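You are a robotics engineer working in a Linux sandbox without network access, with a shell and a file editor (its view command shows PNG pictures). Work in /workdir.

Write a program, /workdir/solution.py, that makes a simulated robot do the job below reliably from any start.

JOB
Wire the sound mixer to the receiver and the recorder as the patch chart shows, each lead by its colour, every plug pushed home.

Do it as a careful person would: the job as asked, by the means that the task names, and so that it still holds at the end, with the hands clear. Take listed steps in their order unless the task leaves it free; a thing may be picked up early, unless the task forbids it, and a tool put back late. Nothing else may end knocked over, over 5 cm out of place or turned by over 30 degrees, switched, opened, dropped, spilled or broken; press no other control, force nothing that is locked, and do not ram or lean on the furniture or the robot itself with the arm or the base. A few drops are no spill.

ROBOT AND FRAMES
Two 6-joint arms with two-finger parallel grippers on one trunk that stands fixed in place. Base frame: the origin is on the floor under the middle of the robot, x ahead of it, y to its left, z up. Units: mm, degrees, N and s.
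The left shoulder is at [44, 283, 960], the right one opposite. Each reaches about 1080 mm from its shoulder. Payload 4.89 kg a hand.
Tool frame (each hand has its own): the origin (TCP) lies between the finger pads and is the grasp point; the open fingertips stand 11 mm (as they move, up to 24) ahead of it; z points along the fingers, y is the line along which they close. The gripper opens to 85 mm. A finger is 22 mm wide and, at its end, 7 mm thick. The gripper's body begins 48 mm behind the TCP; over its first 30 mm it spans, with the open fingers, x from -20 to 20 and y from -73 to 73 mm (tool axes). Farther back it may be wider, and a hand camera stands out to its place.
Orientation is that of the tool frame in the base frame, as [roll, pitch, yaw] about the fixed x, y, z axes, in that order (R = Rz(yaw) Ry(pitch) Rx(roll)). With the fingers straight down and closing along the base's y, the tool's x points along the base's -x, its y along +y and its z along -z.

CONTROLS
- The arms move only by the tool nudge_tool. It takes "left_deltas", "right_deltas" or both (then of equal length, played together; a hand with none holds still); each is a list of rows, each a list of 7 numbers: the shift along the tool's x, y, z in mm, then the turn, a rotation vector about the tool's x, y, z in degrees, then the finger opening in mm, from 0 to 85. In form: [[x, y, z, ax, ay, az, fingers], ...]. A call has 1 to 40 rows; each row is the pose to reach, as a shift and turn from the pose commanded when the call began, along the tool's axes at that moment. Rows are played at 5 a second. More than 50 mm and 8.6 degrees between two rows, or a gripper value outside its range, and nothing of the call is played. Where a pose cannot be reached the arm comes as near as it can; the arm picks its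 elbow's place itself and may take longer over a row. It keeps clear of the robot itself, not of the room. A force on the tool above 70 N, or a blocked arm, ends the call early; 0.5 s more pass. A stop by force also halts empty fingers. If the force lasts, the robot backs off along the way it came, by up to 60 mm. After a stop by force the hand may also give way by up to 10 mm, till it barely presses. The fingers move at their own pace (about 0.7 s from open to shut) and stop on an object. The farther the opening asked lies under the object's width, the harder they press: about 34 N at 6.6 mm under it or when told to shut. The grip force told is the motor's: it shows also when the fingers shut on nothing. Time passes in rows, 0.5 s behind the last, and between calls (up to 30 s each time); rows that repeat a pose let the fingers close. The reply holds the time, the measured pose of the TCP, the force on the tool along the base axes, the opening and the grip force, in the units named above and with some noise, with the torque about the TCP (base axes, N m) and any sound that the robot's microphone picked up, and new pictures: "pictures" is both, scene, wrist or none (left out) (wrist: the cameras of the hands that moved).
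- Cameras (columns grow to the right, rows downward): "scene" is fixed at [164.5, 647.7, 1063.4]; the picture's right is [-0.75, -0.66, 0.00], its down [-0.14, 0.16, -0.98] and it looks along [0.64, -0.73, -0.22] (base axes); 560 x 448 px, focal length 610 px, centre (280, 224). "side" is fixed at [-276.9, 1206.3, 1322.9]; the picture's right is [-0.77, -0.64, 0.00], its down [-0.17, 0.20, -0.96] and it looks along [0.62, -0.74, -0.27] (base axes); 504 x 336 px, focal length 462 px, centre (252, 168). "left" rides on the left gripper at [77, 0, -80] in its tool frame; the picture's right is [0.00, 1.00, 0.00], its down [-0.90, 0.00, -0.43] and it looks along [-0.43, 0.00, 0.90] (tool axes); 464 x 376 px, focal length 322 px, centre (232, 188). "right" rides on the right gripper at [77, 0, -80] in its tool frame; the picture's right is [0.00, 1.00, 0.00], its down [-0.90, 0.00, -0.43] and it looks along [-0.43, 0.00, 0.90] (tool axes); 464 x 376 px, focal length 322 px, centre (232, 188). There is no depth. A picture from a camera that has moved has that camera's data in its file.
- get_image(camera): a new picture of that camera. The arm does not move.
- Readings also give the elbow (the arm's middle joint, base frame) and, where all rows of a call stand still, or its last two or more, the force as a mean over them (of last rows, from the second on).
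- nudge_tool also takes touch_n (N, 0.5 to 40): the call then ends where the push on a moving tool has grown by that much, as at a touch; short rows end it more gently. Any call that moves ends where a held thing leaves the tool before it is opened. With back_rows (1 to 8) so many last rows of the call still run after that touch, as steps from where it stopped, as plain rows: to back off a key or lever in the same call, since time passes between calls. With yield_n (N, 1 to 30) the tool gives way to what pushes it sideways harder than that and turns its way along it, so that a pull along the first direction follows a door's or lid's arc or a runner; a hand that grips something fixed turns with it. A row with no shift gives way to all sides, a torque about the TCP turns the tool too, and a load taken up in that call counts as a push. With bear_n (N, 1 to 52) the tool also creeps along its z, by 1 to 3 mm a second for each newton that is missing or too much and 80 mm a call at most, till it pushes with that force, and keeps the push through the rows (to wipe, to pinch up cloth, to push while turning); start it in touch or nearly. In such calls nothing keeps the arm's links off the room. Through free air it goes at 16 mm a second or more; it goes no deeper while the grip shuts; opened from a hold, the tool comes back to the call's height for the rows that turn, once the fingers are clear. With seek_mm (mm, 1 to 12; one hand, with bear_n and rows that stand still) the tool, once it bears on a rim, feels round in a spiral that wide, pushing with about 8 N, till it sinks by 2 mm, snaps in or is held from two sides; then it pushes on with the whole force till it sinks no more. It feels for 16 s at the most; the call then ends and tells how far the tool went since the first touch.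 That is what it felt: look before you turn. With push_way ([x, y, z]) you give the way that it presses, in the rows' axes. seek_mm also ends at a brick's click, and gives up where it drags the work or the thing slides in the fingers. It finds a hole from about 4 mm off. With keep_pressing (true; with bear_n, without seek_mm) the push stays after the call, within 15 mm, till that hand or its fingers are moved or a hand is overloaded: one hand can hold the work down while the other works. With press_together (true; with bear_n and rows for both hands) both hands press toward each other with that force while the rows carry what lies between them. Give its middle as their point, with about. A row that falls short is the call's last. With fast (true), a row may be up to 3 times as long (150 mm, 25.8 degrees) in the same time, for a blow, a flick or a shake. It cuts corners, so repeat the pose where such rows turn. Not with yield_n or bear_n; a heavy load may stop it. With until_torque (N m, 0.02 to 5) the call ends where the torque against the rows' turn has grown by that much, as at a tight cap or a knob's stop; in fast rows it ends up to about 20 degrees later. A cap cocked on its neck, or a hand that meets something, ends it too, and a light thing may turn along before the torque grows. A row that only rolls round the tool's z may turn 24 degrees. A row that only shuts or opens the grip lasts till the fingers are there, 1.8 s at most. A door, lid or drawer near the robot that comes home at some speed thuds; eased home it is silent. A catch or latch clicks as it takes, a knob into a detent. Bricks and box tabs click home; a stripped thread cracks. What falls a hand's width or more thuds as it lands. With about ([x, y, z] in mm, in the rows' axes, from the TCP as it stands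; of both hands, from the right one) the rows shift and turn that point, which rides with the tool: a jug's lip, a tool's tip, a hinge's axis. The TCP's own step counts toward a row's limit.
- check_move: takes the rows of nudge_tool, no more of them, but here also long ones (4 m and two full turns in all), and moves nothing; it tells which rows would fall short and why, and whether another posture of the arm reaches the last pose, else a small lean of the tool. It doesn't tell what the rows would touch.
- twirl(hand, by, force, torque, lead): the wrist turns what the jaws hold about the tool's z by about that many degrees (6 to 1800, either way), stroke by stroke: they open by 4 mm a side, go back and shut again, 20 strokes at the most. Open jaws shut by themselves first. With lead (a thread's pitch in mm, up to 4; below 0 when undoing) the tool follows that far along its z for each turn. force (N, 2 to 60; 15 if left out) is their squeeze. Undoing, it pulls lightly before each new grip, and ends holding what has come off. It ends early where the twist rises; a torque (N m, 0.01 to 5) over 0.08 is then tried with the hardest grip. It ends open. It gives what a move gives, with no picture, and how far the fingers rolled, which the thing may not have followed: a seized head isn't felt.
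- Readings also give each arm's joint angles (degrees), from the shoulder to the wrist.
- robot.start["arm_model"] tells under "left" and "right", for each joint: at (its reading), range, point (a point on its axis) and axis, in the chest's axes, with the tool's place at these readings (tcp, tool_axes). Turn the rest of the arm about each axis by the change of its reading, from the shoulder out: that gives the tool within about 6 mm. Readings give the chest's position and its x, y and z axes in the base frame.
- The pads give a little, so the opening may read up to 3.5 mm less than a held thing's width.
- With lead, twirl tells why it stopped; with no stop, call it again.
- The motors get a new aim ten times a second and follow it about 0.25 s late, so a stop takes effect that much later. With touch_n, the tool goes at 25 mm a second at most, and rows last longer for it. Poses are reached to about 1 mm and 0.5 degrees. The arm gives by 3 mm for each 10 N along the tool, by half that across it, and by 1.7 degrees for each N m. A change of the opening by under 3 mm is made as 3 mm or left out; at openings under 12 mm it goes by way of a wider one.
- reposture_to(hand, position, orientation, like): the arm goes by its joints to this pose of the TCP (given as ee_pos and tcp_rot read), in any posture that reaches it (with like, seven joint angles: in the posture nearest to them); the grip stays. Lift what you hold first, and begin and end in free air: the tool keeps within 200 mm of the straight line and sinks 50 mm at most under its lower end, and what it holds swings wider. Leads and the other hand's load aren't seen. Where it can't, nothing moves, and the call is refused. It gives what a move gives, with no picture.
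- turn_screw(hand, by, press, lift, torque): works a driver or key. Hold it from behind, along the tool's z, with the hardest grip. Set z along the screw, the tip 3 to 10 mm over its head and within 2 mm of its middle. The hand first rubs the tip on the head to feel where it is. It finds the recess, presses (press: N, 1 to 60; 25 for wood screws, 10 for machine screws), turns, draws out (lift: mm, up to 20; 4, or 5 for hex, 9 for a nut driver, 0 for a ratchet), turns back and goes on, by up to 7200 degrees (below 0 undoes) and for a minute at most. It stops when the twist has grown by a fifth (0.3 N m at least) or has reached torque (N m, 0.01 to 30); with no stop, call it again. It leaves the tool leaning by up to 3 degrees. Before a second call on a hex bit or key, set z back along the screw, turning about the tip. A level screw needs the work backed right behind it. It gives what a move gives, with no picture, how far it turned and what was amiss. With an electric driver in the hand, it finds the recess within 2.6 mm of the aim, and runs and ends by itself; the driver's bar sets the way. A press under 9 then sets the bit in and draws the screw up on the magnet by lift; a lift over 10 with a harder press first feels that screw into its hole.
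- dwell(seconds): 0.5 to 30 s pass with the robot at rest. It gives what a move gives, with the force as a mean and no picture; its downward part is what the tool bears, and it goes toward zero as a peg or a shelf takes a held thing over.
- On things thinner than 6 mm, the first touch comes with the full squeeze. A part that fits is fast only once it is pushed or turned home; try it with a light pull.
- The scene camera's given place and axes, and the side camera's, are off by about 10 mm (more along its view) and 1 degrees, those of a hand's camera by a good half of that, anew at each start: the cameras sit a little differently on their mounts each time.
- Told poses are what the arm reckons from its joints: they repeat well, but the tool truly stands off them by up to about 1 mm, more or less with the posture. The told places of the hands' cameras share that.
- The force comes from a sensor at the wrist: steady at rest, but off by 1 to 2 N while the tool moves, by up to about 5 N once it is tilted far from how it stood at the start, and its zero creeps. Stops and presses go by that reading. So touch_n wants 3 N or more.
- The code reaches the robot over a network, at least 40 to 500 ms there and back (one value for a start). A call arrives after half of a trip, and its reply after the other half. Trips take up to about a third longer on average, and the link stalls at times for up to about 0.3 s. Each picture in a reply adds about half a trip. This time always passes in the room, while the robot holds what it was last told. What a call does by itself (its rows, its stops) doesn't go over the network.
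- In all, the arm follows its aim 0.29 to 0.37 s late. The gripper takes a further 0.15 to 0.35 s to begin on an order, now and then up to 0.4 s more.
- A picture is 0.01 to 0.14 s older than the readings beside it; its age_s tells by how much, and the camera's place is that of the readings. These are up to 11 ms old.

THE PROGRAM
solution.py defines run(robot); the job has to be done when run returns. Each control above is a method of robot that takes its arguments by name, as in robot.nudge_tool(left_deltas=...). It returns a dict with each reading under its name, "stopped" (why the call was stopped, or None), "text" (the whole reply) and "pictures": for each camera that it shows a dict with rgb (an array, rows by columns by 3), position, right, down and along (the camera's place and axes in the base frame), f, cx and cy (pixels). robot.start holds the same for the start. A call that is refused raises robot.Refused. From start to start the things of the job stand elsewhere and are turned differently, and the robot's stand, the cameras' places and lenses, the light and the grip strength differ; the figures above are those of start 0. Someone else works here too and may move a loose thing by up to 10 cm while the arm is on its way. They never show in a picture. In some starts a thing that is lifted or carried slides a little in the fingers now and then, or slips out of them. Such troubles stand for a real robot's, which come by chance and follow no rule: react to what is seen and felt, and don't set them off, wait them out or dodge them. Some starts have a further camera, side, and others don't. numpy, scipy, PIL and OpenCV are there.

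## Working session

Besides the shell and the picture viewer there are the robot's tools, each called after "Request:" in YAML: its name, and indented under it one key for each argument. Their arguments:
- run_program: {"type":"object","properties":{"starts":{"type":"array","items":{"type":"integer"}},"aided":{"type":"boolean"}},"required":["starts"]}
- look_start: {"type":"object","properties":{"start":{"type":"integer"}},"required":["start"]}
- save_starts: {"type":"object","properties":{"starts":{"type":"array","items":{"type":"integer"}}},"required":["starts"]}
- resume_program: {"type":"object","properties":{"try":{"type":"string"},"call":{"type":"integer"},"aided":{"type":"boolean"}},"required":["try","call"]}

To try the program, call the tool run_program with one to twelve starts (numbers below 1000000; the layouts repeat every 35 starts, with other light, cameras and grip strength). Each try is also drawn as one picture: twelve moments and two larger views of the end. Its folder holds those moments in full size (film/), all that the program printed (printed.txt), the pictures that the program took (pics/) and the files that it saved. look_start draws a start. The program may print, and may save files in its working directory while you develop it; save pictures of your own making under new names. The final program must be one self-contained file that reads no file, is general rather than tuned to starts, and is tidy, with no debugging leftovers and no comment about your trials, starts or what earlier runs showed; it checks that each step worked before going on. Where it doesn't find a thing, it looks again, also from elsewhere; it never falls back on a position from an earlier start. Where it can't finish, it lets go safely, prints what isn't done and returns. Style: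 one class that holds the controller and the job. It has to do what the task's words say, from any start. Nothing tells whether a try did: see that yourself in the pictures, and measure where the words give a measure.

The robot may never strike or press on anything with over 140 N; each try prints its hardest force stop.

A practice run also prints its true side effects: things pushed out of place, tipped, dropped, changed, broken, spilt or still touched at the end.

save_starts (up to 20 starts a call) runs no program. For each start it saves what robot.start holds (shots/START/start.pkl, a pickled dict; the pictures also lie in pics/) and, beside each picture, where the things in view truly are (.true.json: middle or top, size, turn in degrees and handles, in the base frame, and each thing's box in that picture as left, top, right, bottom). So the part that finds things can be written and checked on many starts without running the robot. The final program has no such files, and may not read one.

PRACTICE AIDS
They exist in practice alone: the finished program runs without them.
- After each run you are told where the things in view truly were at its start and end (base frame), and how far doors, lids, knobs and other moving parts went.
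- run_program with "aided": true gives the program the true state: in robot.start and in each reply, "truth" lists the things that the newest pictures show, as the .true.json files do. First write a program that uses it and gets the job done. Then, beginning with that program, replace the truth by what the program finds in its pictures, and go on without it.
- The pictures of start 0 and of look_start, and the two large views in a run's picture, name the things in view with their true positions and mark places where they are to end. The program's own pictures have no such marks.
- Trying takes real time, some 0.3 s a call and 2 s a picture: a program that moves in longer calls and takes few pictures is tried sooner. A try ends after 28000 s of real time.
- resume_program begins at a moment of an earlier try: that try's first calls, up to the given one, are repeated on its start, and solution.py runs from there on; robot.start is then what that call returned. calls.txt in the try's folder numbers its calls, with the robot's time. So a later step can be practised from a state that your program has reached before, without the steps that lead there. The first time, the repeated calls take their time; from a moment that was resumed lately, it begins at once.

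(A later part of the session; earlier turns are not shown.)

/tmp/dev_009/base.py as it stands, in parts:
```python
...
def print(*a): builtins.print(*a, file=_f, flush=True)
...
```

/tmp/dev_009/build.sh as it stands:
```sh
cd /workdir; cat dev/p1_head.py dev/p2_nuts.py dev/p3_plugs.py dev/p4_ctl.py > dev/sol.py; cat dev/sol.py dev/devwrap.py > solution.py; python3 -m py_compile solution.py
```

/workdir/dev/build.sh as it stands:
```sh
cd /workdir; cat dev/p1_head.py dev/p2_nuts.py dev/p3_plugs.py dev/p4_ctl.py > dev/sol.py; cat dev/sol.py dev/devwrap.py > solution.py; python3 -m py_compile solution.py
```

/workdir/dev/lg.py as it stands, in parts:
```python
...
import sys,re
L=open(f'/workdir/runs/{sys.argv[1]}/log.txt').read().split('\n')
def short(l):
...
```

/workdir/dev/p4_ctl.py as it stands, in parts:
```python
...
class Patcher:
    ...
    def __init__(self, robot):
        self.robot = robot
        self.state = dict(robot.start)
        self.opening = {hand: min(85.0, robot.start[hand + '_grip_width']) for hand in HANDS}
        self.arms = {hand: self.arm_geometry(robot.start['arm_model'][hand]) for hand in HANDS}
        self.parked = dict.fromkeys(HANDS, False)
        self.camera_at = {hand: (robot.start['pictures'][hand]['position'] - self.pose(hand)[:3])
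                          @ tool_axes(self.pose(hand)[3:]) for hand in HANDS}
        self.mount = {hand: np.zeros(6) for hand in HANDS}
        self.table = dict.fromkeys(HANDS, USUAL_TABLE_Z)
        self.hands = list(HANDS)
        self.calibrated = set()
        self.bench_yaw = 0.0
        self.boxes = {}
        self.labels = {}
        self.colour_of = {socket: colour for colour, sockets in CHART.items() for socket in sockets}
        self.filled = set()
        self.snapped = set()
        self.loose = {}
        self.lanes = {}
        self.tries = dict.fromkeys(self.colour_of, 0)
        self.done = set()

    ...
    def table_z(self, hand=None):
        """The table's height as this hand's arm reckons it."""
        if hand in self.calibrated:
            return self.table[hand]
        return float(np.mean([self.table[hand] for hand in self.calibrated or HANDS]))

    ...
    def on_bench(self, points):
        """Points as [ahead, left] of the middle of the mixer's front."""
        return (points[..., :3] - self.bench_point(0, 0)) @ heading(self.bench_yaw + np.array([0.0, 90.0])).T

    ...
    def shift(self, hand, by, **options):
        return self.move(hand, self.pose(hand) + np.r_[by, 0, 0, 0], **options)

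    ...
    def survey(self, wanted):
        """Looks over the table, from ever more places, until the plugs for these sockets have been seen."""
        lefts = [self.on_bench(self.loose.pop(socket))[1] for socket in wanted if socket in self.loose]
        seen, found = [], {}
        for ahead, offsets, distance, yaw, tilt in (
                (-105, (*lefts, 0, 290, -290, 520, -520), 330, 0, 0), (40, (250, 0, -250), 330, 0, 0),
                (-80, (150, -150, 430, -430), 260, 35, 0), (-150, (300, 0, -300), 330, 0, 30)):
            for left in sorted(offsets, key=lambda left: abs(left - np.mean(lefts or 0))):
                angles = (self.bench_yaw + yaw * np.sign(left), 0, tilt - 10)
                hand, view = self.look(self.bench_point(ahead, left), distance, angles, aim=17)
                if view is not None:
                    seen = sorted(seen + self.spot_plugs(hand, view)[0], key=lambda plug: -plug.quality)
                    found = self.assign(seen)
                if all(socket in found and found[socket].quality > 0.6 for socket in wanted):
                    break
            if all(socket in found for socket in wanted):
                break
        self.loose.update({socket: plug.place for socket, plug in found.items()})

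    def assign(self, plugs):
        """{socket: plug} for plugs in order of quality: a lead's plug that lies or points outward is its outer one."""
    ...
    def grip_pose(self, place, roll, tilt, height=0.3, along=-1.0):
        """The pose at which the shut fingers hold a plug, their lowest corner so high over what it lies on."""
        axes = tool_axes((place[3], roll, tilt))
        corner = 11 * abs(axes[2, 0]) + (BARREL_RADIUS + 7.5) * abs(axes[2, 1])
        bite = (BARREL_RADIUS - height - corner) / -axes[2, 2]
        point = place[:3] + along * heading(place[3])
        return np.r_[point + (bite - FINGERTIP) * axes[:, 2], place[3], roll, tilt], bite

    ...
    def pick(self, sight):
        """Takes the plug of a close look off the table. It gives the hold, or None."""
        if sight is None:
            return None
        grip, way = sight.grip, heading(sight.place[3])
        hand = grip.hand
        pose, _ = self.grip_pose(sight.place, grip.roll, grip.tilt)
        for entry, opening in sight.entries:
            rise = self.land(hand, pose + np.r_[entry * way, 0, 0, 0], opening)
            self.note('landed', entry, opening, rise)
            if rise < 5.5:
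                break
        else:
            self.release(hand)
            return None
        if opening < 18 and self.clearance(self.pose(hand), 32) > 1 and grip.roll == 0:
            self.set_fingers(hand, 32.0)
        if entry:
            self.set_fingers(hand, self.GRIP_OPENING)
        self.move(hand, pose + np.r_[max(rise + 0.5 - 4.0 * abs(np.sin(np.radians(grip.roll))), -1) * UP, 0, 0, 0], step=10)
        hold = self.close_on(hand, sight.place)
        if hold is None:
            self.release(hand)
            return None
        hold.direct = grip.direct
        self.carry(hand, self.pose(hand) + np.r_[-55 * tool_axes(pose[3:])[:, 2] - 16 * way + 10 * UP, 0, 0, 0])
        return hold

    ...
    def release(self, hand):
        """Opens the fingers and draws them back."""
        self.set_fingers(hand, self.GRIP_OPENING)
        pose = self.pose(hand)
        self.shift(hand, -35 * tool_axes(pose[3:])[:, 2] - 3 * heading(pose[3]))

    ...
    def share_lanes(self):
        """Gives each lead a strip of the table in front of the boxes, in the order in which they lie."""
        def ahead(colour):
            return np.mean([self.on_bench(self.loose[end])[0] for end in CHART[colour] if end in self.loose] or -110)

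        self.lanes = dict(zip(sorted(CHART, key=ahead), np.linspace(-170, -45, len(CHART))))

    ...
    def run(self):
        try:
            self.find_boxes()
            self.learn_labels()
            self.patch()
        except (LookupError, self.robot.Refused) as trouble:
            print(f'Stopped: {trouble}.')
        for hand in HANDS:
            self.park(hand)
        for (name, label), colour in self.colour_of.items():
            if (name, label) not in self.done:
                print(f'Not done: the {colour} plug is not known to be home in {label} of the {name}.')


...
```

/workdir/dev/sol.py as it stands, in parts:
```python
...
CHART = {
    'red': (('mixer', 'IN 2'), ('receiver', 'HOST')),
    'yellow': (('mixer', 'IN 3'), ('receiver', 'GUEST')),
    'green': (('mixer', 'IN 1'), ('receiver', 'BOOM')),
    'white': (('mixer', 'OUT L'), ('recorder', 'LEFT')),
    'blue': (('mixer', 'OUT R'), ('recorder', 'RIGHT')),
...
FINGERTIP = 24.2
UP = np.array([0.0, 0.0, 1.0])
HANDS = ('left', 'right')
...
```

View /workdir/dev/o.png

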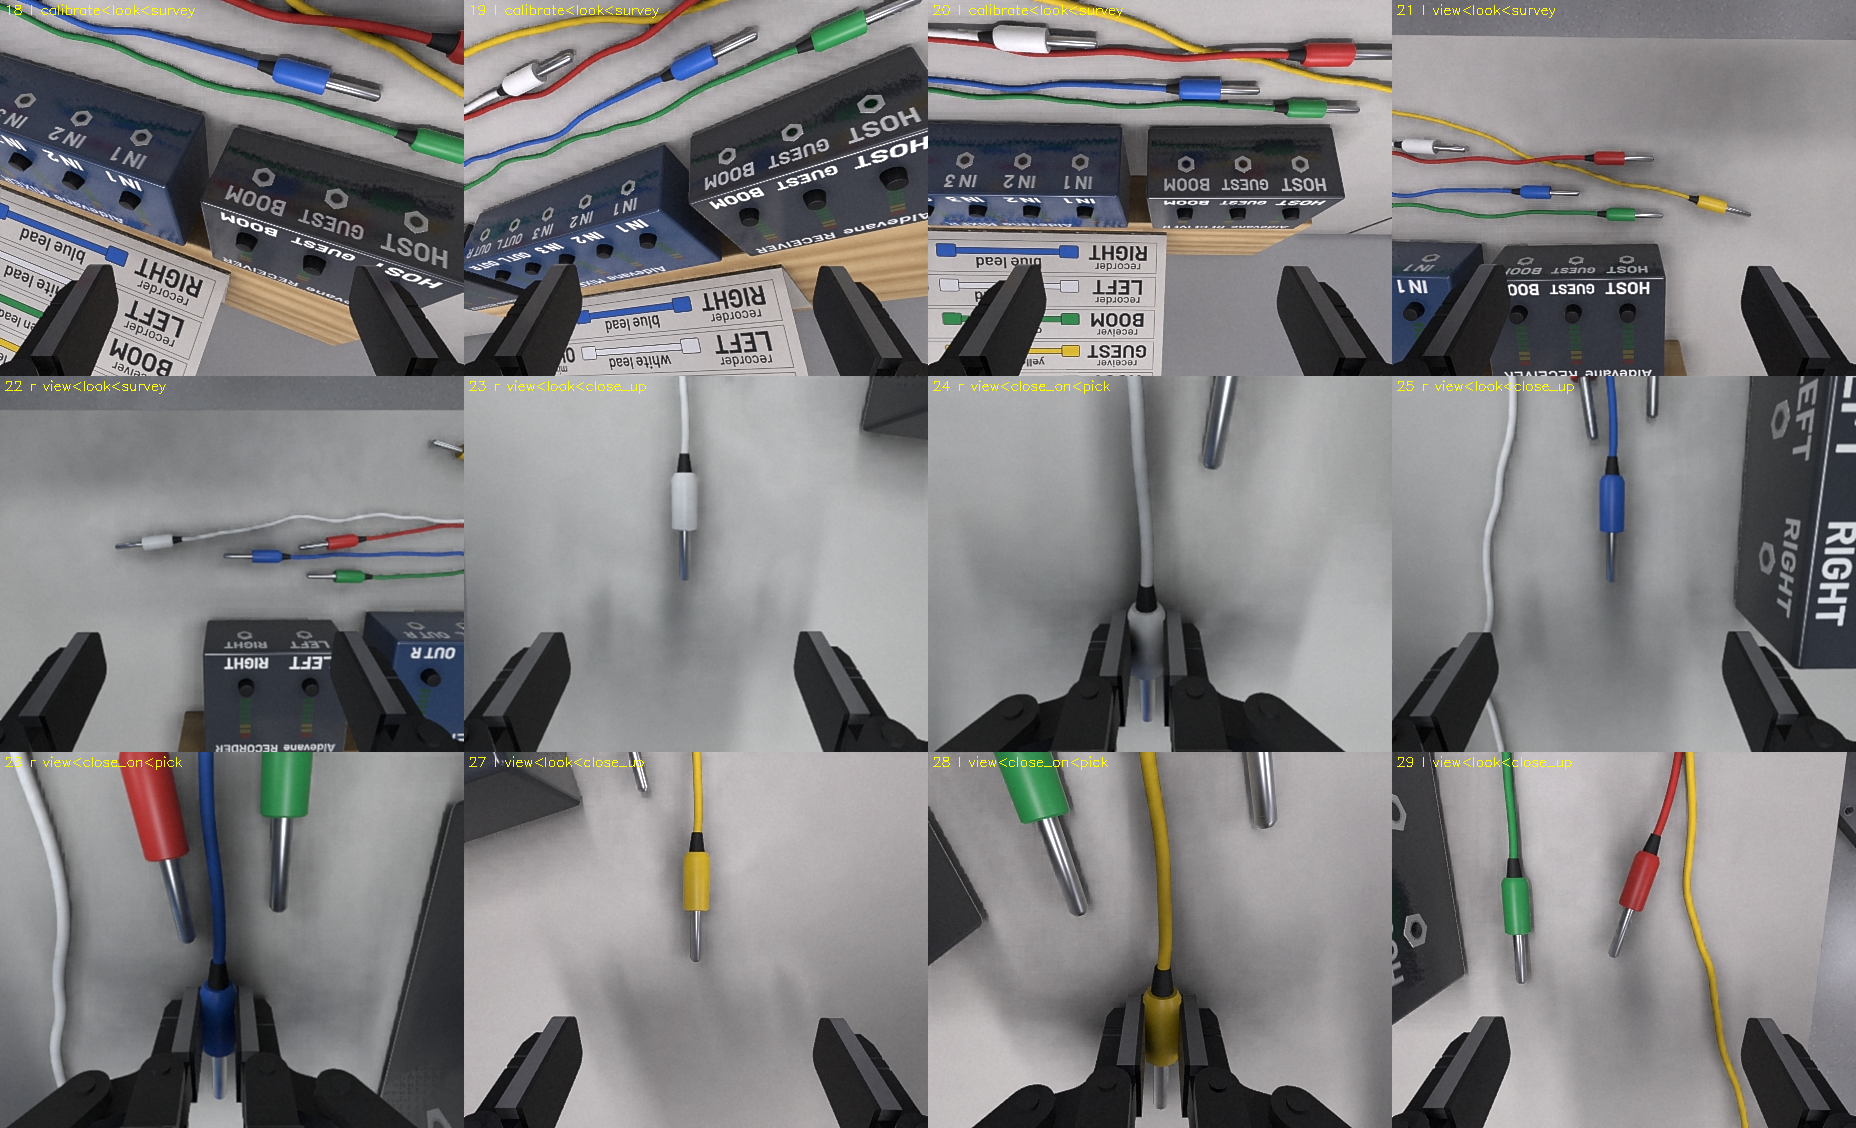

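```bash
cd /workdir && python - <<'EOF'
p='dev/p4_ctl.py'
s=open(p).read()
def rep(a,b,n=1):
    global s
    assert s.count(a)==n,(a,s.count(a))
    s=s.replace(a,b)
rep("""        self.loose = {}
        self.lanes""","""        self.loose = {}
        self.hidden = set()
        self.lanes""")
rep("""        lefts = [self.on_bench(self.loose.pop(socket))[1] for socket in wanted if socket in self.loose]
""","""        if self.hidden >= set(wanted):
            return
        lefts = [self.on_bench(self.loose.pop(socket))[1] for socket in wanted if socket in self.loose]
""")
rep("""            if all(socket in found for socket in wanted):
                break
        self.loose.update""","""            if all(socket in found for socket in wanted):
                break
        else:
            self.hidden = set(self.colour_of) - set(found)
        self.loose.update""")
rep("""        hand = grip.hand
        pose, _ = self.grip_pose(sight.place, grip.roll, grip.tilt)
        for entry, opening in sight.entries:""","""        hand = grip.hand
        self.hidden.clear()
        pose, _ = self.grip_pose(sight.place, grip.roll, grip.tilt)
        for entry, opening in sight.entries:""")
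rep('''        """Gives each lead a strip of the table in front of the boxes, in the order in which they lie."""
        def ahead(colour):
            return np.mean([self.on_bench(self.loose[end])[0] for end in CHART[colour] if end in self.loose] or -110)

        self.lanes = dict(zip(sorted(CHART, key=ahead), np.linspace(-170, -45, len(CHART))))''',
'''        """Gives each lead a strip of the table well clear of its edge, in the order in which the outer plugs lie."""
        def ahead(colour):
            return [-110, *(self.on_bench(self.loose[end])[0] for end in CHART[colour] if end in self.loose)][-1]

        self.lanes = dict(zip(sorted(CHART, key=ahead), np.linspace(-150, -42, len(CHART))))''')
rep("""            print(f'Stopped: {trouble}.')
        for hand in HANDS:
""","""            print(f'Stopped: {trouble}.')
        for hand in HANDS:
            if self.opening[hand] == 0:
                self.shift(hand, (self.table_z() + FINGERTIP - self.pose(hand)[2]) * UP, touch_n=5)
                self.release(hand)
        for hand in HANDS:
""")
open(p,'w').write(s)
EOF
bash dev/build.sh && python -c "import solution" && cat > dev/res.py <<'EOF'
"""res.py RUNPREFIX: one line per try"""
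import sys,glob,re,os
for d in sorted(glob.glob(f'/workdir/runs/{sys.argv[1]}*'),key=lambda d:(d.split('/')[-1][:3],int(d.split('start')[1]))):
    if not os.path.exists(d+'/log.txt'): continue
    L=open(d+'/log.txt').read().split('\n')
    calls=[l for l in L if l[:1].isdigit()]
    end=[l for l in L if l.startswith('# END')]
    n=lambda w:sum(w in l for l in L)
    print(d.split('/')[-1],'calls',len(calls),'t',calls[-1].split()[1],'pics',n('PIC'),'picks',n('# pick'),'lift',n('# lift'),'STOP',n('STOP'),'thud',n('thud'),re.sub(r"\('\w+', '([\w ]+)'\)",r'\1',end[0][6:]) if end else 'running')
EOF
python dev/res.py 010
```

```text
010_start1 calls 369 t 833.2 pics 75 picks 14 lift 0 STOP 0 thud 0 filled 10 tries {RIGHT: 2} real 608
010_start8 calls 626 t 1605.9 pics 164 picks 17 lift 4 STOP 0 thud 1 filled 10 tries {} real 1064
010_start14 calls 521 t 1185.3 pics 105 picks 21 lift 1 STOP 3 thud 1 filled 10 tries {LEFT: 2, OUT R: 4} real 794
010_start16 calls 464 t 1047.0 pics 104 picks 16 lift 1 STOP 0 thud 0 filled 10 tries {} real 695
010_start22 calls 1631 t 4028.1 pics 530 picks 13 lift 0 STOP 0 thud 1 filled 8 tries {IN 3: 9, GUEST: 9} real 1870
010_start26 calls 426 t 970.5 pics 87 picks 15 lift 1 STOP 0 thud 0 filled 10 tries {} real 672
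```

Request:
run_program:
  starts: [22,2,6,17,31,32,34,4,13,10,30,9]
  aided: true

```text
start 22: the program ran to its end; ended at 818 s after 401 calls; force stops 0; side effects: none; picture: runs/012_start22/film.png
truly, at the start (base frame, mm): red jack lead middle [760.0, 13.0, 744.0]; red jack plug middle [759.0, 246.0, 747.0], turned -86.0 degrees; red jack plug middle [773.0, -219.0, 747.0], turned 8.0 degrees; yellow jack lead middle [747.0, 127.0, 743.0]; yellow jack plug middle [809.0, 352.0, 747.0], turned -13.0 degrees; yellow jack plug middle [684.0, -97.0, 747.0], turned -14.0 degrees; green jack lead middle [814.0, 25.0, 743.0]; green jack plug middle [819.0, 258.0, 747.0], turned -1.0 degrees; green jack plug middle [809.0, -208.0, 747.0], turned -1.0 degrees; white jack lead middle [751.0, -176.0, 743.0]; white jack plug middle [749.0, 57.0, 747.0], turned -3.0 degrees; white jack plug middle [772.0, -408.0, 747.0], turned 8.0 degrees; blue jack lead middle [791.0, -63.0, 743.0]; blue jack plug middle [795.0, 169.0, 747.0], turned 0.0 degrees; blue jack plug middle [787.0, -296.0, 747.0], turned 0.0 degrees; sound recorder middle [920.0, -280.0, 780.0], turned -90.0 degrees
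truly, at the end (base frame, mm): red jack lead middle [743.0, 127.0, 764.0]; red jack plug middle [856.0, 254.0, 780.0], turned -89.0 degrees; red jack plug middle [856.0, 10.0, 780.0], turned -97.0 degrees; yellow jack lead middle [744.0, 79.0, 759.0]; yellow jack plug middle [856.0, 205.0, 780.0], turned -45.0 degrees; yellow jack plug middle [856.0, -40.0, 780.0], turned 92.0 degrees; green jack lead middle [730.0, 102.0, 759.0]; green jack plug middle [856.0, 155.0, 780.0], turned 71.0 degrees; green jack plug middle [856.0, 60.0, 780.0], turned 93.0 degrees; white jack lead middle [733.0, -174.0, 760.0]; white jack plug middle [856.0, -90.0, 780.0], turned -74.0 degrees; white jack plug middle [856.0, -250.0, 780.0], turned 129.0 degrees; blue jack lead middle [734.0, -234.0, 760.0]; blue jack plug middle [856.0, -140.0, 780.0], turned 28.0 degrees; blue jack plug middle [856.0, -310.0, 780.0], turned 115.0 degrees

start 2: the program ran to its end; ended at 952 s after 423 calls; force stops 0; side effects: none; picture: runs/012_start2/film.png
truly, at the start (base frame, mm): red jack lead middle [700.0, 74.0, 744.0]; red jack plug middle [678.0, 306.0, 747.0], turned 6.0 degrees; red jack plug middle [740.0, -155.0, 747.0], turned -72.0 degrees; yellow jack lead middle [629.0, 70.0, 743.0]; yellow jack plug middle [625.0, 303.0, 747.0], turned 2.0 degrees; yellow jack plug middle [634.0, -163.0, 747.0], turned 2.0 degrees; green jack lead middle [763.0, 74.0, 743.0]; green jack plug middle [772.0, 307.0, 747.0], turned -2.0 degrees; green jack plug middle [755.0, -159.0, 747.0], turned 1.0 degrees; white jack lead middle [660.0, -31.0, 743.0]; white jack plug middle [669.0, 202.0, 747.0], turned -2.0 degrees; white jack plug middle [651.0, -264.0, 747.0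], turned -2.0 degrees; blue jack lead middle [720.0, -51.0, 743.0]; blue jack plug middle [734.0, 181.0, 747.0], turned -3.0 degrees; blue jack plug middle [706.0, -284.0, 747.0], turned -1.0 degrees; microphone receiver middle [870.0, 260.0, 780.0], turned -90.0 degrees
truly, at the end (base frame, mm): red jack lead middle [695.0, 180.0, 760.0]; red jack plug middle [806.0, 309.0, 780.0], turned -89.0 degrees; red jack plug middle [806.0, 60.0, 780.0], turned 106.0 degrees; yellow jack lead middle [694.0, 129.0, 766.0]; yellow jack plug middle [806.0, 260.0, 780.0], turned -89.0 degrees; yellow jack plug middle [806.0, 10.0, 780.0], turned -171.0 degrees; green jack lead middle [680.0, 156.0, 759.0]; green jack plug middle [806.0, 210.0, 780.0], turned -7.0 degrees; green jack plug middle [806.0, 110.0, 780.0], turned 93.0 degrees; white jack lead middle [683.0, -128.0, 760.0]; white jack plug middle [806.0, -40.0, 780.0], turned 79.0 degrees; white jack plug middle [806.0, -206.0, 780.0], turned -103.0 degrees; blue jack lead middle [684.0, -181.0, 759.0]; blue jack plug middle [806.0, -266.0, 780.0], turned -33.0 degrees; blue jack plug middle [806.0, -90.0, 780.0], turned -110.0 degrees; battery box middle [680.0, -845.0, 754.0], turned -98.0 degrees

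start 6: the program ran to its end; ended at 1150 s after 451 calls; force stops 0; side effects: none; picture: runs/012_start6/film.png
truly, at the start (base frame, mm): red jack lead middle [760.0, -43.0, 743.0]; red jack plug middle [760.0, 190.0, 747.0], turned 1.0 degrees; red jack plug middle [759.0, -276.0, 747.0], turned 5.0 degrees; yellow jack lead middle [696.0, 7.0, 743.0]; yellow jack plug middle [697.0, 240.0, 747.0], turned 0.0 degrees; yellow jack plug middle [696.0, -226.0, 747.0], turned 0.0 degrees; green jack lead middle [791.0, -7.0, 744.0]; green jack plug middle [802.0, 225.0, 747.0], turned 2.0 degrees; green jack plug middle [723.0, -226.0, 747.0], turned 146.0 degrees; white jack lead middle [712.0, -206.0, 743.0]; white jack plug middle [722.0, 27.0, 747.0], turned 9.0 degrees; white jack plug middle [701.0, -439.0, 747.0], turned -2.0 degrees; blue jack lead middle [776.0, -169.0, 747.0]; blue jack plug middle [679.0, 40.0, 747.0], turned 30.0 degrees; blue jack plug middle [808.0, -395.0, 747.0], turned 177.0 degrees
truly, at the end (base frame, mm): red jack lead middle [748.0, 86.0, 759.0]; red jack plug middle [856.0, 220.0, 780.0], turned -77.0 degrees; red jack plug middle [856.0, -40.0, 780.0], turned 92.0 degrees; yellow jack lead middle [747.0, 36.0, 761.0]; yellow jack plug middle [856.0, 170.0, 780.0], turned -89.0 degrees; yellow jack plug middle [856.0, -90.0, 780.0], turned -111.0 degrees; green jack lead middle [729.0, 62.0, 762.0]; green jack plug middle [856.0, 121.0, 780.0], turned -74.0 degrees; green jack plug middle [856.0, 10.0, 780.0], turned 99.0 degrees; white jack lead middle [734.0, -231.0, 761.0]; white jack plug middle [856.0, -140.0, 780.0], turned 55.0 degrees; white jack plug middle [856.0, -314.0, 780.0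], turned 112.0 degrees; blue jack lead middle [735.0, -283.0, 761.0]; blue jack plug middle [856.0, -374.0, 780.0], turned -89.0 degrees; blue jack plug middle [856.0, -190.0, 780.0], turned -90.0 degrees

start 17: the program ran to its end; ended at 1168 s after 489 calls; force stops 0; side effects: none; picture: runs/012_start17/film.png
truly, at the start (base frame, mm): red jack lead middle [704.0, 93.0, 744.0]; red jack plug middle [677.0, 321.0, 747.0], turned 15.0 degrees; red jack plug middle [707.0, -139.0, 747.0], turned -132.0 degrees; yellow jack lead middle [639.0, -41.0, 743.0]; yellow jack plug middle [641.0, 192.0, 747.0], turned 0.0 degrees; yellow jack plug middle [636.0, -274.0, 747.0], turned 0.0 degrees; green jack lead middle [758.0, 82.0, 743.0]; green jack plug middle [748.0, 314.0, 747.0], turned 3.0 degrees; green jack plug middle [767.0, -151.0, 747.0], turned 3.0 degrees; white jack lead middle [690.0, -43.0, 744.0]; white jack plug middle [674.0, 187.0, 747.0], turned -50.0 degrees; white jack plug middle [696.0, -275.0, 747.0], turned 2.0 degrees; blue jack lead middle [747.0, -23.0, 743.0]; blue jack plug middle [741.0, 210.0, 747.0], turned 2.0 degrees; blue jack plug middle [755.0, -256.0, 747.0], turned 3.0 degrees; microphone receiver middle [870.0, 260.0, 780.0], turned -90.0 degrees
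truly, at the end (base frame, mm): red jack lead middle [696.0, 180.0, 758.0]; red jack plug middle [806.0, 60.0, 780.0], turned -90.0 degrees; red jack plug middle [806.0, 310.0, 780.0], turned 94.0 degrees; yellow jack lead middle [695.0, 131.0, 761.0]; yellow jack plug middle [806.0, 260.0, 780.0], turned -58.0 degrees; yellow jack plug middle [806.0, 10.0, 780.0], turned -113.0 degrees; green jack lead middle [680.0, 153.0, 762.0]; green jack plug middle [806.0, 210.0, 780.0], turned -79.0 degrees; green jack plug middle [806.0, 110.0, 780.0], turned 92.0 degrees; white jack lead middle [684.0, -127.0, 759.0]; white jack plug middle [806.0, -195.0, 780.0], turned 90.0 degrees; white jack plug middle [806.0, -40.0, 780.0], turned 90.0 degrees; blue jack lead middle [685.0, -162.0, 763.0]; blue jack plug middle [806.0, -90.0, 780.0], turned -58.0 degrees; blue jack plug middle [805.0, -255.0, 780.0], turned -92.0 degrees; battery box middle [680.0, -845.0, 754.0], turned -98.0 degrees

start 31: the program ran to its end; ended at 1112 s after 466 calls; force stops 0; side effects: none; picture: runs/012_start31/film.png
truly, at the start (base frame, mm): red jack lead middle [762.0, 90.0, 743.0]; red jack plug middle [769.0, 323.0, 747.0], turned -1.0 degrees; red jack plug middle [755.0, -143.0, 747.0], turned 12.0 degrees; yellow jack lead middle [735.0, 54.0, 745.0]; yellow jack plug middle [721.0, 285.0, 747.0], turned -4.0 degrees; yellow jack plug middle [795.0, -170.0, 747.0], turned -68.0 degrees; green jack lead middle [817.0, 16.0, 743.0]; green jack plug middle [810.0, 249.0, 747.0], turned 2.0 degrees; green jack plug middle [819.0, -217.0, 747.0], turned 0.0 degrees; white jack lead middle [690.0, -112.0, 743.0]; white jack plug middle [674.0, 120.0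, 747.0], turned 4.0 degrees; white jack plug middle [706.0, -344.0, 747.0], turned 4.0 degrees; blue jack lead middle [775.0, -135.0, 746.0]; blue jack plug middle [786.0, 97.0, 747.0], turned -10.0 degrees; blue jack plug middle [800.0, -366.0, 747.0], turned -168.0 degrees
truly, at the end (base frame, mm): red jack lead middle [743.0, 134.0, 761.0]; red jack plug middle [856.0, 260.0, 780.0], turned 2.0 degrees; red jack plug middle [856.0, 15.0, 780.0], turned 103.0 degrees; yellow jack lead middle [744.0, 84.0, 760.0]; yellow jack plug middle [856.0, 210.0, 780.0], turned -89.0 degrees; yellow jack plug middle [856.0, -35.0, 780.0], turned -93.0 degrees; green jack lead middle [730.0, 106.0, 761.0]; green jack plug middle [856.0, 160.0, 780.0], turned 38.0 degrees; green jack plug middle [856.0, 65.0, 780.0], turned 91.0 degrees; white jack lead middle [732.0, -163.0, 760.0]; white jack plug middle [856.0, -85.0, 780.0], turned 89.0 degrees; white jack plug middle [856.0, -233.0, 780.0], turned 99.0 degrees; blue jack lead middle [734.0, -222.0, 764.0]; blue jack plug middle [856.0, -293.0, 780.0], turned -91.0 degrees; blue jack plug middle [856.0, -135.0, 780.0], turned -90.0 degrees

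start 32: the program ran to its end; ended at 1106 s after 459 calls; force stops 0; side effects: none; picture: runs/012_start32/film.png
truly, at the start (base frame, mm): red jack lead middle [769.0, 132.0, 743.0]; red jack plug middle [783.0, 365.0, 747.0], turned -1.0 degrees; red jack plug middle [755.0, -101.0, 747.0], turned -3.0 degrees; yellow jack lead middle [677.0, 130.0, 743.0]; yellow jack plug middle [671.0, 363.0, 747.0], turned 2.0 degrees; yellow jack plug middle [683.0, -103.0, 747.0], turned 2.0 degrees; green jack lead middle [829.0, 142.0, 745.0]; green jack plug middle [822.0, 375.0, 747.0], turned -5.0 degrees; green jack plug middle [840.0, -91.0, 747.0], turned -175.0 degrees; white jack lead middle [712.0, 52.0, 743.0]; white jack plug middle [710.0, 285.0, 747.0], turned 1.0 degrees; white jack plug middle [713.0, -181.0, 747.0], turned 1.0 degrees; blue jack lead middle [826.0, 4.0, 745.0]; blue jack plug middle [787.0, 229.0, 747.0], turned 17.0 degrees; blue jack plug middle [802.0, -225.0, 747.0], turned 167.0 degrees; sound recorder middle [920.0, -180.0, 780.0], turned -90.0 degrees
truly, at the end (base frame, mm): red jack lead middle [746.0, 235.0, 760.0]; red jack plug middle [856.0, 360.0, 780.0], turned -89.0 degrees; red jack plug middle [856.0, 110.0, 780.0], turned -126.0 degrees; yellow jack lead middle [745.0, 181.0, 760.0]; yellow jack plug middle [856.0, 310.0, 780.0], turned -75.0 degrees; yellow jack plug middle [856.0, 60.0, 780.0], turned 151.0 degrees; green jack lead middle [730.0, 204.0, 763.0]; green jack plug middle [856.0, 160.0, 780.0], turned -90.0 degrees; green jack plug middle [856.0, 260.0, 780.0], turned -91.0 degrees; white jack lead middle [733.0, -74.0, 760.0]; white jack plug middle [856.0, 10.0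, 780.0], turned 74.0 degrees; white jack plug middle [856.0, -150.0, 780.0], turned 142.0 degrees; blue jack lead middle [735.0, -134.0, 759.0]; blue jack plug middle [856.0, -210.0, 780.0], turned -56.0 degrees; blue jack plug middle [856.0, -40.0, 780.0], turned -142.0 degrees; battery box middle [730.0, -795.0, 754.0], turned -98.0 degrees

start 34: the program ran to its end; ended at 1032 s after 460 calls; force stops 0; side effects: none; picture: runs/012_start34/film.png
truly, at the start (base frame, mm): red jack lead middle [708.0, 64.0, 744.0]; red jack plug middle [717.0, 296.0, 747.0], turned -1.0 degrees; red jack plug middle [654.0, -161.0, 747.0], turned 160.0 degrees; yellow jack lead middle [649.0, 88.0, 743.0]; yellow jack plug middle [673.0, 319.0, 747.0], turned -5.0 degrees; yellow jack plug middle [625.0, -144.0, 747.0], turned -5.0 degrees; green jack lead middle [771.0, 42.0, 743.0]; green jack plug middle [770.0, 275.0, 747.0], turned 1.0 degrees; green jack plug middle [772.0, -191.0, 747.0], turned 1.0 degrees; white jack lead middle [674.0, -99.0, 743.0]; white jack plug middle [689.0, 133.0, 747.0], turned -3.0 degrees; white jack plug middle [660.0, -332.0, 747.0], turned -3.0 degrees; blue jack lead middle [727.0, -88.0, 743.0]; blue jack plug middle [743.0, 144.0, 747.0], turned -4.0 degrees; blue jack plug middle [710.0, -320.0, 747.0], turned -4.0 degrees; microphone receiver middle [863.0, 255.0, 780.0], turned -88.0 degrees
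truly, at the end (base frame, mm): red jack lead middle [692.0, 183.0, 760.0]; red jack plug middle [806.0, 305.0, 780.0], turned -89.0 degrees; red jack plug middle [806.0, 68.0, 780.0], turned -91.0 degrees; yellow jack lead middle [691.0, 133.0, 765.0]; yellow jack plug middle [806.0, 255.0, 780.0], turned 5.0 degrees; yellow jack plug middle [806.0, 18.0, 780.0], turned 144.0 degrees; green jack lead middle [680.0, 157.0, 760.0]; green jack plug middle [806.0, 205.0, 780.0], turned -80.0 degrees; green jack plug middle [806.0, 118.0, 780.0], turned 92.0 degrees; white jack lead middle [682.0, -111.0, 761.0]; white jack plug middle [806.0, -184.0, 780.0], turned -35.0 degrees; white jack plug middle [806.0, -32.0, 780.0], turned -111.0 degrees; blue jack lead middle [683.0, -169.0, 760.0]; blue jack plug middle [806.0, -82.0, 780.0], turned 77.0 degrees; blue jack plug middle [806.0, -244.0, 780.0], turned -111.0 degrees; battery box middle [680.0, -845.0, 754.0], turned -98.0 degrees

start 4: the program ran to its end; ended at 1013 s after 457 calls; force stops 0; side effects: none; picture: runs/012_start4/film.png
truly, at the start (base frame, mm): red jack lead middle [756.0, 184.0, 743.0]; red jack plug middle [824.0, 406.0, 747.0], turned -27.0 degrees; red jack plug middle [708.0, -44.0, 747.0], turned -7.0 degrees; yellow jack lead middle [625.0, 92.0, 743.0]; yellow jack plug middle [620.0, 325.0, 747.0], turned 1.0 degrees; yellow jack plug middle [628.0, -141.0, 747.0], turned 1.0 degrees; green jack lead middle [724.0, 69.0, 747.0]; green jack plug middle [716.0, 301.0, 747.0], turned -2.0 degrees; green jack plug middle [768.0, -158.0, 747.0], turned -159.0 degrees; white jack lead middle [674.0, -84.0, 743.0]; white jack plug middle [686.0, 148.0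, 747.0], turned -2.0 degrees; white jack plug middle [663.0, -317.0, 747.0], turned -2.0 degrees; blue jack lead middle [745.0, -108.0, 761.0]; blue jack plug middle [849.0, -63.0, 820.0], turned 113.0 degrees; blue jack plug middle [733.0, -320.0, 747.0], turned -2.0 degrees; microphone receiver middle [870.0, 260.0, 780.0], turned -90.0 degrees
truly, at the end (base frame, mm): red jack lead middle [697.0, 176.0, 760.0]; red jack plug middle [806.0, 310.0, 780.0], turned -89.0 degrees; red jack plug middle [806.0, 51.0, 780.0], turned -112.0 degrees; yellow jack lead middle [697.0, 127.0, 761.0]; yellow jack plug middle [806.0, 260.0, 780.0], turned -81.0 degrees; yellow jack plug middle [806.0, 1.0, 780.0], turned 101.0 degrees; green jack lead middle [679.0, 151.0, 766.0]; green jack plug middle [806.0, 210.0, 780.0], turned 58.0 degrees; green jack plug middle [806.0, 101.0, 780.0], turned 91.0 degrees; white jack lead middle [681.0, -123.0, 762.0]; white jack plug middle [806.0, -49.0, 780.0], turned -89.0 degrees; white jack plug middle [806.0, -190.0, 780.0], turned -90.0 degrees; blue jack lead middle [684.0, -180.0, 763.0]; blue jack plug middle [806.0, -250.0, 780.0], turned 91.0 degrees; blue jack plug middle [806.0, -99.0, 780.0], turned 90.0 degrees; battery box middle [680.0, -845.0, 754.0], turned -98.0 degrees

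start 13: the program ran to its end; ended at 886 s after 401 calls; force stops 0; side effects: none; picture: runs/012_start13/film.png
truly, at the start (base frame, mm): red jack lead middle [583.0, -426.0, 743.0]; red jack plug middle [751.0, -265.0, 747.0], turned -46.0 degrees; red jack plug middle [414.0, -587.0, 747.0], turned -46.0 degrees; yellow jack lead middle [497.0, -404.0, 743.0]; yellow jack plug middle [666.0, -243.0, 747.0], turned -46.0 degrees; yellow jack plug middle [329.0, -565.0, 747.0], turned -46.0 degrees; green jack lead middle [638.0, -447.0, 743.0]; green jack plug middle [796.0, -276.0, 747.0], turned -41.0 degrees; green jack plug middle [475.0, -615.0, 747.0], turned -44.0 degrees; white jack lead middle [494.0, -475.0, 743.0]; white jack plug middle [655.0, -307.0, 747.0], turned -44.0 degrees; white jack plug middle [332.0, -643.0, 747.0], turned -44.0 degrees; blue jack lead middle [532.0, -527.0, 743.0]; blue jack plug middle [697.0, -363.0, 747.0], turned -43.0 degrees; blue jack plug middle [370.0, -696.0, 747.0], turned -41.0 degrees; sound recorder middle [482.0, -740.0, 780.0], turned -139.0 degrees
truly, at the end (base frame, mm): red jack lead middle [646.0, -335.0, 760.0]; red jack plug middle [815.0, -325.0, 780.0], turned -134.0 degrees; red jack plug middle [642.0, -498.0, 780.0], turned -137.0 degrees; yellow jack lead middle [610.0, -369.0, 766.0]; yellow jack plug middle [779.0, -360.0, 780.0], turned 38.0 degrees; yellow jack plug middle [607.0, -533.0, 780.0], turned 58.0 degrees; green jack lead middle [618.0, -344.0, 760.0]; green jack plug middle [744.0, -395.0, 780.0], turned -134.0 degrees; green jack plug middle [677.0, -463.0, 780.0], turned 46.0 degrees; white jack lead middle [427.0, -537.0, 762.0]; white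 jack plug middle [571.0, -569.0, 780.0], turned -134.0 degrees; white jack plug middle [464.0, -676.0, 780.0], turned -136.0 degrees; blue jack lead middle [390.0, -574.0, 760.0]; blue jack plug middle [536.0, -604.0, 780.0], turned 44.0 degrees; blue jack plug middle [421.0, -718.0, 780.0], turned 47.0 degrees; sound recorder middle [488.0, -743.0, 780.0], turned -135.0 degrees

start 10: the program ran to its end; ended at 969 s after 448 calls; force stops 0; side effects: none; picture: runs/012_start10/film.png
truly, at the start (base frame, mm): red jack lead middle [776.0, 22.0, 743.0]; red jack plug middle [785.0, 255.0, 747.0], turned -1.0 degrees; red jack plug middle [768.0, -211.0, 747.0], turned -1.0 degrees; yellow jack lead middle [685.0, -48.0, 743.0]; yellow jack plug middle [688.0, 185.0, 747.0], turned 0.0 degrees; yellow jack plug middle [681.0, -281.0, 747.0], turned 0.0 degrees; green jack lead middle [825.0, -24.0, 743.0]; green jack plug middle [823.0, 209.0, 747.0], turned -1.0 degrees; green jack plug middle [850.0, -255.0, 747.0], turned 8.0 degrees; white jack lead middle [739.0, -215.0, 743.0]; white jack plug middle [724.0, 18.0, 747.0], turned 4.0 degrees; white jack plug middle [753.0, -447.0, 747.0], turned 4.0 degrees; blue jack lead middle [795.0, -143.0, 744.0]; blue jack plug middle [762.0, 87.0, 747.0], turned -77.0 degrees; blue jack plug middle [817.0, -375.0, 747.0], turned 5.0 degrees
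truly, at the end (base frame, mm): red jack lead middle [745.0, 81.0, 759.0]; red jack plug middle [856.0, 210.0, 780.0], turned -69.0 degrees; red jack plug middle [856.0, -40.0, 780.0], turned 92.0 degrees; yellow jack lead middle [743.0, 30.0, 766.0]; yellow jack plug middle [856.0, 160.0, 780.0], turned -51.0 degrees; yellow jack plug middle [856.0, -90.0, 780.0], turned 92.0 degrees; green jack lead middle [730.0, 58.0, 759.0]; green jack plug middle [856.0, 110.0, 780.0], turned 68.0 degrees; green jack plug middle [856.0, 10.0, 780.0], turned 91.0 degrees; white jack lead middle [734.0, -229.0, 760.0]; white jack plug middle [856.0, -140.0, 780.0], turned 70.0 degrees; white jack plug middle [856.0, -310.0, 780.0], turned 130.0 degrees; blue jack lead middle [735.0, -284.0, 759.0]; blue jack plug middle [856.0, -370.0, 780.0], turned 81.0 degrees; blue jack plug middle [856.0, -190.0, 780.0], turned 103.0 degrees

start 30: the program ran to its end; ended at 1169 s after 461 calls; force stops 0; side effects: none; picture: runs/012_start30/film.png
truly, at the start (base frame, mm): red jack lead middle [763.0, 59.0, 743.0]; red jack plug middle [767.0, 292.0, 747.0], turned 0.0 degrees; red jack plug middle [759.0, -174.0, 747.0], turned -1.0 degrees; yellow jack lead middle [674.0, 60.0, 743.0]; yellow jack plug middle [675.0, 293.0, 747.0], turned 0.0 degrees; yellow jack plug middle [673.0, -173.0, 747.0], turned 0.0 degrees; green jack lead middle [808.0, 66.0, 744.0]; green jack plug middle [805.0, 299.0, 747.0], turned 1.0 degrees; green jack plug middle [821.0, -166.0, 747.0], turned -86.0 degrees; white jack lead middle [726.0, -46.0, 743.0]; white jack plug middle [724.0, 187.0, 747.0], turned 1.0 degrees; white jack plug middle [728.0, -279.0, 747.0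], turned 1.0 degrees; blue jack lead middle [811.0, -116.0, 744.0]; blue jack plug middle [784.0, 115.0, 747.0], turned -78.0 degrees; blue jack plug middle [837.0, -347.0, 747.0], turned 9.0 degrees; microphone receiver middle [920.0, 260.0, 780.0], turned -90.0 degrees
truly, at the end (base frame, mm): red jack lead middle [745.0, 180.0, 759.0]; red jack plug middle [856.0, 310.0, 780.0], turned 15.0 degrees; red jack plug middle [856.0, 60.0, 780.0], turned -100.0 degrees; yellow jack lead middle [745.0, 131.0, 761.0]; yellow jack plug middle [856.0, 260.0, 780.0], turned -76.0 degrees; yellow jack plug middle [856.0, 10.0, 780.0], turned -122.0 degrees; green jack lead middle [731.0, 153.0, 765.0]; green jack plug middle [856.0, 110.0, 780.0], turned -90.0 degrees; green jack plug middle [856.0, 210.0, 780.0], turned -90.0 degrees; white jack lead middle [731.0, -118.0, 761.0]; white jack plug middle [856.0, -40.0, 780.0], turned 62.0 degrees; white jack plug middle [855.0, -191.0, 780.0], turned -94.0 degrees; blue jack lead middle [733.0, -173.0, 759.0]; blue jack plug middle [856.0, -251.0, 780.0], turned 89.0 degrees; blue jack plug middle [856.0, -90.0, 780.0], turned 92.0 degrees

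start 9: the program ran to its end; ended at 882 s after 413 calls; force stops 0; side effects: none; picture: runs/012_start9/film.png
truly, at the start (base frame, mm): red jack lead middle [709.0, 77.0, 743.0]; red jack plug middle [707.0, 310.0, 747.0], turned 1.0 degrees; red jack plug middle [711.0, -156.0, 747.0], turned 1.0 degrees; yellow jack lead middle [636.0, 117.0, 743.0]; yellow jack plug middle [627.0, 350.0, 747.0], turned 3.0 degrees; yellow jack plug middle [646.0, -116.0, 747.0], turned -81.0 degrees; green jack lead middle [772.0, 81.0, 743.0]; green jack plug middle [768.0, 314.0, 747.0], turned 1.0 degrees; green jack plug middle [777.0, -152.0, 747.0], turned 1.0 degrees; white jack lead middle [652.0, -19.0, 743.0]; white jack plug middle [678.0, 212.0, 747.0], turned -6.0 degrees; white jack plug middle [626.0, -251.0, 747.0], turned -6.0 degrees; blue jack lead middle [754.0, -8.0, 743.0]; blue jack plug middle [741.0, 225.0, 747.0], turned 4.0 degrees; blue jack plug middle [767.0, -241.0, 747.0], turned 4.0 degrees; microphone receiver middle [870.0, 260.0, 780.0], turned -90.0 degrees
truly, at the end (base frame, mm): red jack lead middle [695.0, 180.0, 760.0]; red jack plug middle [806.0, 310.0, 780.0], turned -89.0 degrees; red jack plug middle [806.0, 60.0, 780.0], turned -105.0 degrees; yellow jack lead middle [693.0, 130.0, 766.0]; yellow jack plug middle [806.0, 260.0, 780.0], turned -89.0 degrees; yellow jack plug middle [806.0, 10.0, 780.0], turned 162.0 degrees; green jack lead middle [680.0, 156.0, 760.0]; green jack plug middle [806.0, 210.0, 780.0], turned -71.0 degrees; green jack plug middle [806.0, 110.0, 780.0], turned 92.0 degrees; white jack lead middle [681.0, -125.0, 762.0]; white jack plug middle [806.0, -40.0, 780.0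], turned -72.0 degrees; white jack plug middle [803.0, -197.0, 780.0], turned -146.0 degrees; blue jack lead middle [682.0, -176.0, 760.0]; blue jack plug middle [806.0, -90.0, 780.0], turned -70.0 degrees; blue jack plug middle [805.0, -256.0, 780.0], turned -90.0 degrees; battery box middle [680.0, -845.0, 754.0], turned -98.0 degrees
```

```bash
cd /workdir; python dev/res.py 012; python dev/lg.py 012_start9 | cut -c1-330 | tail -9; for s in 17 30; do python dev/lg.py 012_start$s | grep gaps | cut -c1-250; done
```

```text
012_start2 calls 423 t 951.8 pics 87 picks 16 lift 1 STOP 0 thud 0 filled 10 tries {} real 649
012_start4 calls 457 t 1012.7 pics 94 picks 18 lift 1 STOP 0 thud 0 filled 10 tries {IN 2: 2, OUT R: 2, RIGHT: 2} real 716
012_start6 calls 451 t 1149.8 pics 90 picks 16 lift 1 STOP 0 thud 0 filled 10 tries {} real 756
012_start9 calls 413 t 882.3 pics 85 picks 15 lift 0 STOP 0 thud 0 filled 10 tries {} real 612
012_start10 calls 448 t 968.8 pics 94 picks 16 lift 1 STOP 0 thud 0 filled 10 tries {} real 668
012_start13 calls 401 t 885.6 pics 81 picks 15 lift 0 STOP 0 thud 0 filled 10 tries {} real 611
012_start17 calls 489 t 1168.2 pics 111 picks 17 lift 2 STOP 0 thud 0 filled 10 tries {} real 817
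012_start22 calls 401 t 818.4 pics 82 picks 15 lift 0 STOP 0 thud 0 filled 10 tries {} real 577
012_start30 calls 461 t 1168.6 pics 98 picks 16 lift 2 STOP 0 thud 0 filled 10 tries {} real 782
012_start31 calls 466 t 1112.1 pics 94 picks 19 lift 1 STOP 2 thud 0 filled 10 tries {IN 2: 2, HOST: 2, GUEST: 2} real 756
012_start32 calls 459 t 1106.2 pics 97 picks 16 lift 2 STOP 0 thud 0 filled 10 tries {} real 755
012_start34 calls 460 t 1031.8 pics 91 picks 18 lift 1 STOP 0 thud 0 filled 10 tries {OUT L: 3} real 688
@276 p58 BOOM [746.1 462.6 747.4 70 ] l r0 t0 c0.0 [0, 0] landed 0 22 -0.4 closed59 0.0 h0.4 box60[810 259.4 0.1] 0.88 h0.0 entered 11.7 pushed T 20.3 | see62:r708/426/81(0.86) | see63:r708/426/80(0.86),y612/308/70(0.83) | see64:y613/310/70(0.9)
@305 p64 GUEST [612.9 310.2 747.4 70 ] l r0 t0 c0.0 [0, 50] landed -40 12 -0.2 closed65 -0.5 h0.4 box66[810.8 259.1 0.3] 0.9 h0.2 entered 11.7 pushed T 19.2 | see68:r708/426/78(0.83)
@330 p68 HOST [708.5 426.5 747.4 78.5] l r0 t0 c0.0 [0, 2] landed 0 22 -0.2 closed69 -0.4 h0.2 box70[811.3 259.4 0.4] 0.87 h-0.1 entered 11.6 pushed T 20.4 | see72: | see73:b744/-448/-72(0.79),w665/-386/-76(0.63) | see74:w665/-388/-76(0.81)
@361 p74 LEFT [665.3 -388.3 747.2 -76.5] r r0 t0 c0.0 [0, 0] landed 0 22 -0.8 closed75 -0.1 h0.0 box76[803.9 -229.9 4.2] 0.89 h0.0 entered 11.7 pushed T 25.6 | see78:b743/-448/-72(0.86)
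@384 p78 RIGHT [743.4 -448.2 747.2 -72 ] r r0 t0 c0.0 [0, 0] landed 0 22 -0.6 closed79 0.2 h-0.1 box80[809 -226.2 1.6] 0.9 h0.0 entered 11.4 pushed T 20.0 box82[810.8 10.1 0.2] 0.98
@406 p82 gaps {OUT R: -0.4, IN 1: -0.4, IN 3: -0.6, OUT L: -0.6, IN 2: -0.4} box83[811.3 259.5 0.1] 0.94
@409 p83 gaps {HOST: -0.2, GUEST: -0.4, BOOM: -0.6} box84[809 -226.1 1.3] 0.97
@412 p84 gaps {RIGHT: -0.2, LEFT: -0.2}
@413 p84 END filled 10 tries {} real 612
@482 p108 gaps {OUT R: -0.8, IN 1: -0.2, IN 3: -0.4, IN 2: -0.8, OUT L: -1.0} box109[811.2 259.9 -0.2] 0.95
@485 p109 gaps {HOST: -0.2, BOOM: -1.4, GUEST: 0.1} box110[810.7 -225.1 0.2] 0.97
@488 p110 gaps {LEFT: -0.4, RIGHT: -0.8}
@454 p95 gaps {IN 1: -0.6, OUT R: -0.4, IN 3: -0.6, IN 2: -0.6, OUT L: -0.6} box96[860.6 260.1 0.1] 0.9
@457 p96 gaps {BOOM: -0.6, HOST: -0.6, GUEST: -0.4} box97[859.4 -220.2 0 ] 0.97
@460 p97 gaps {LEFT: 0.7, RIGHT: -0.4}
```

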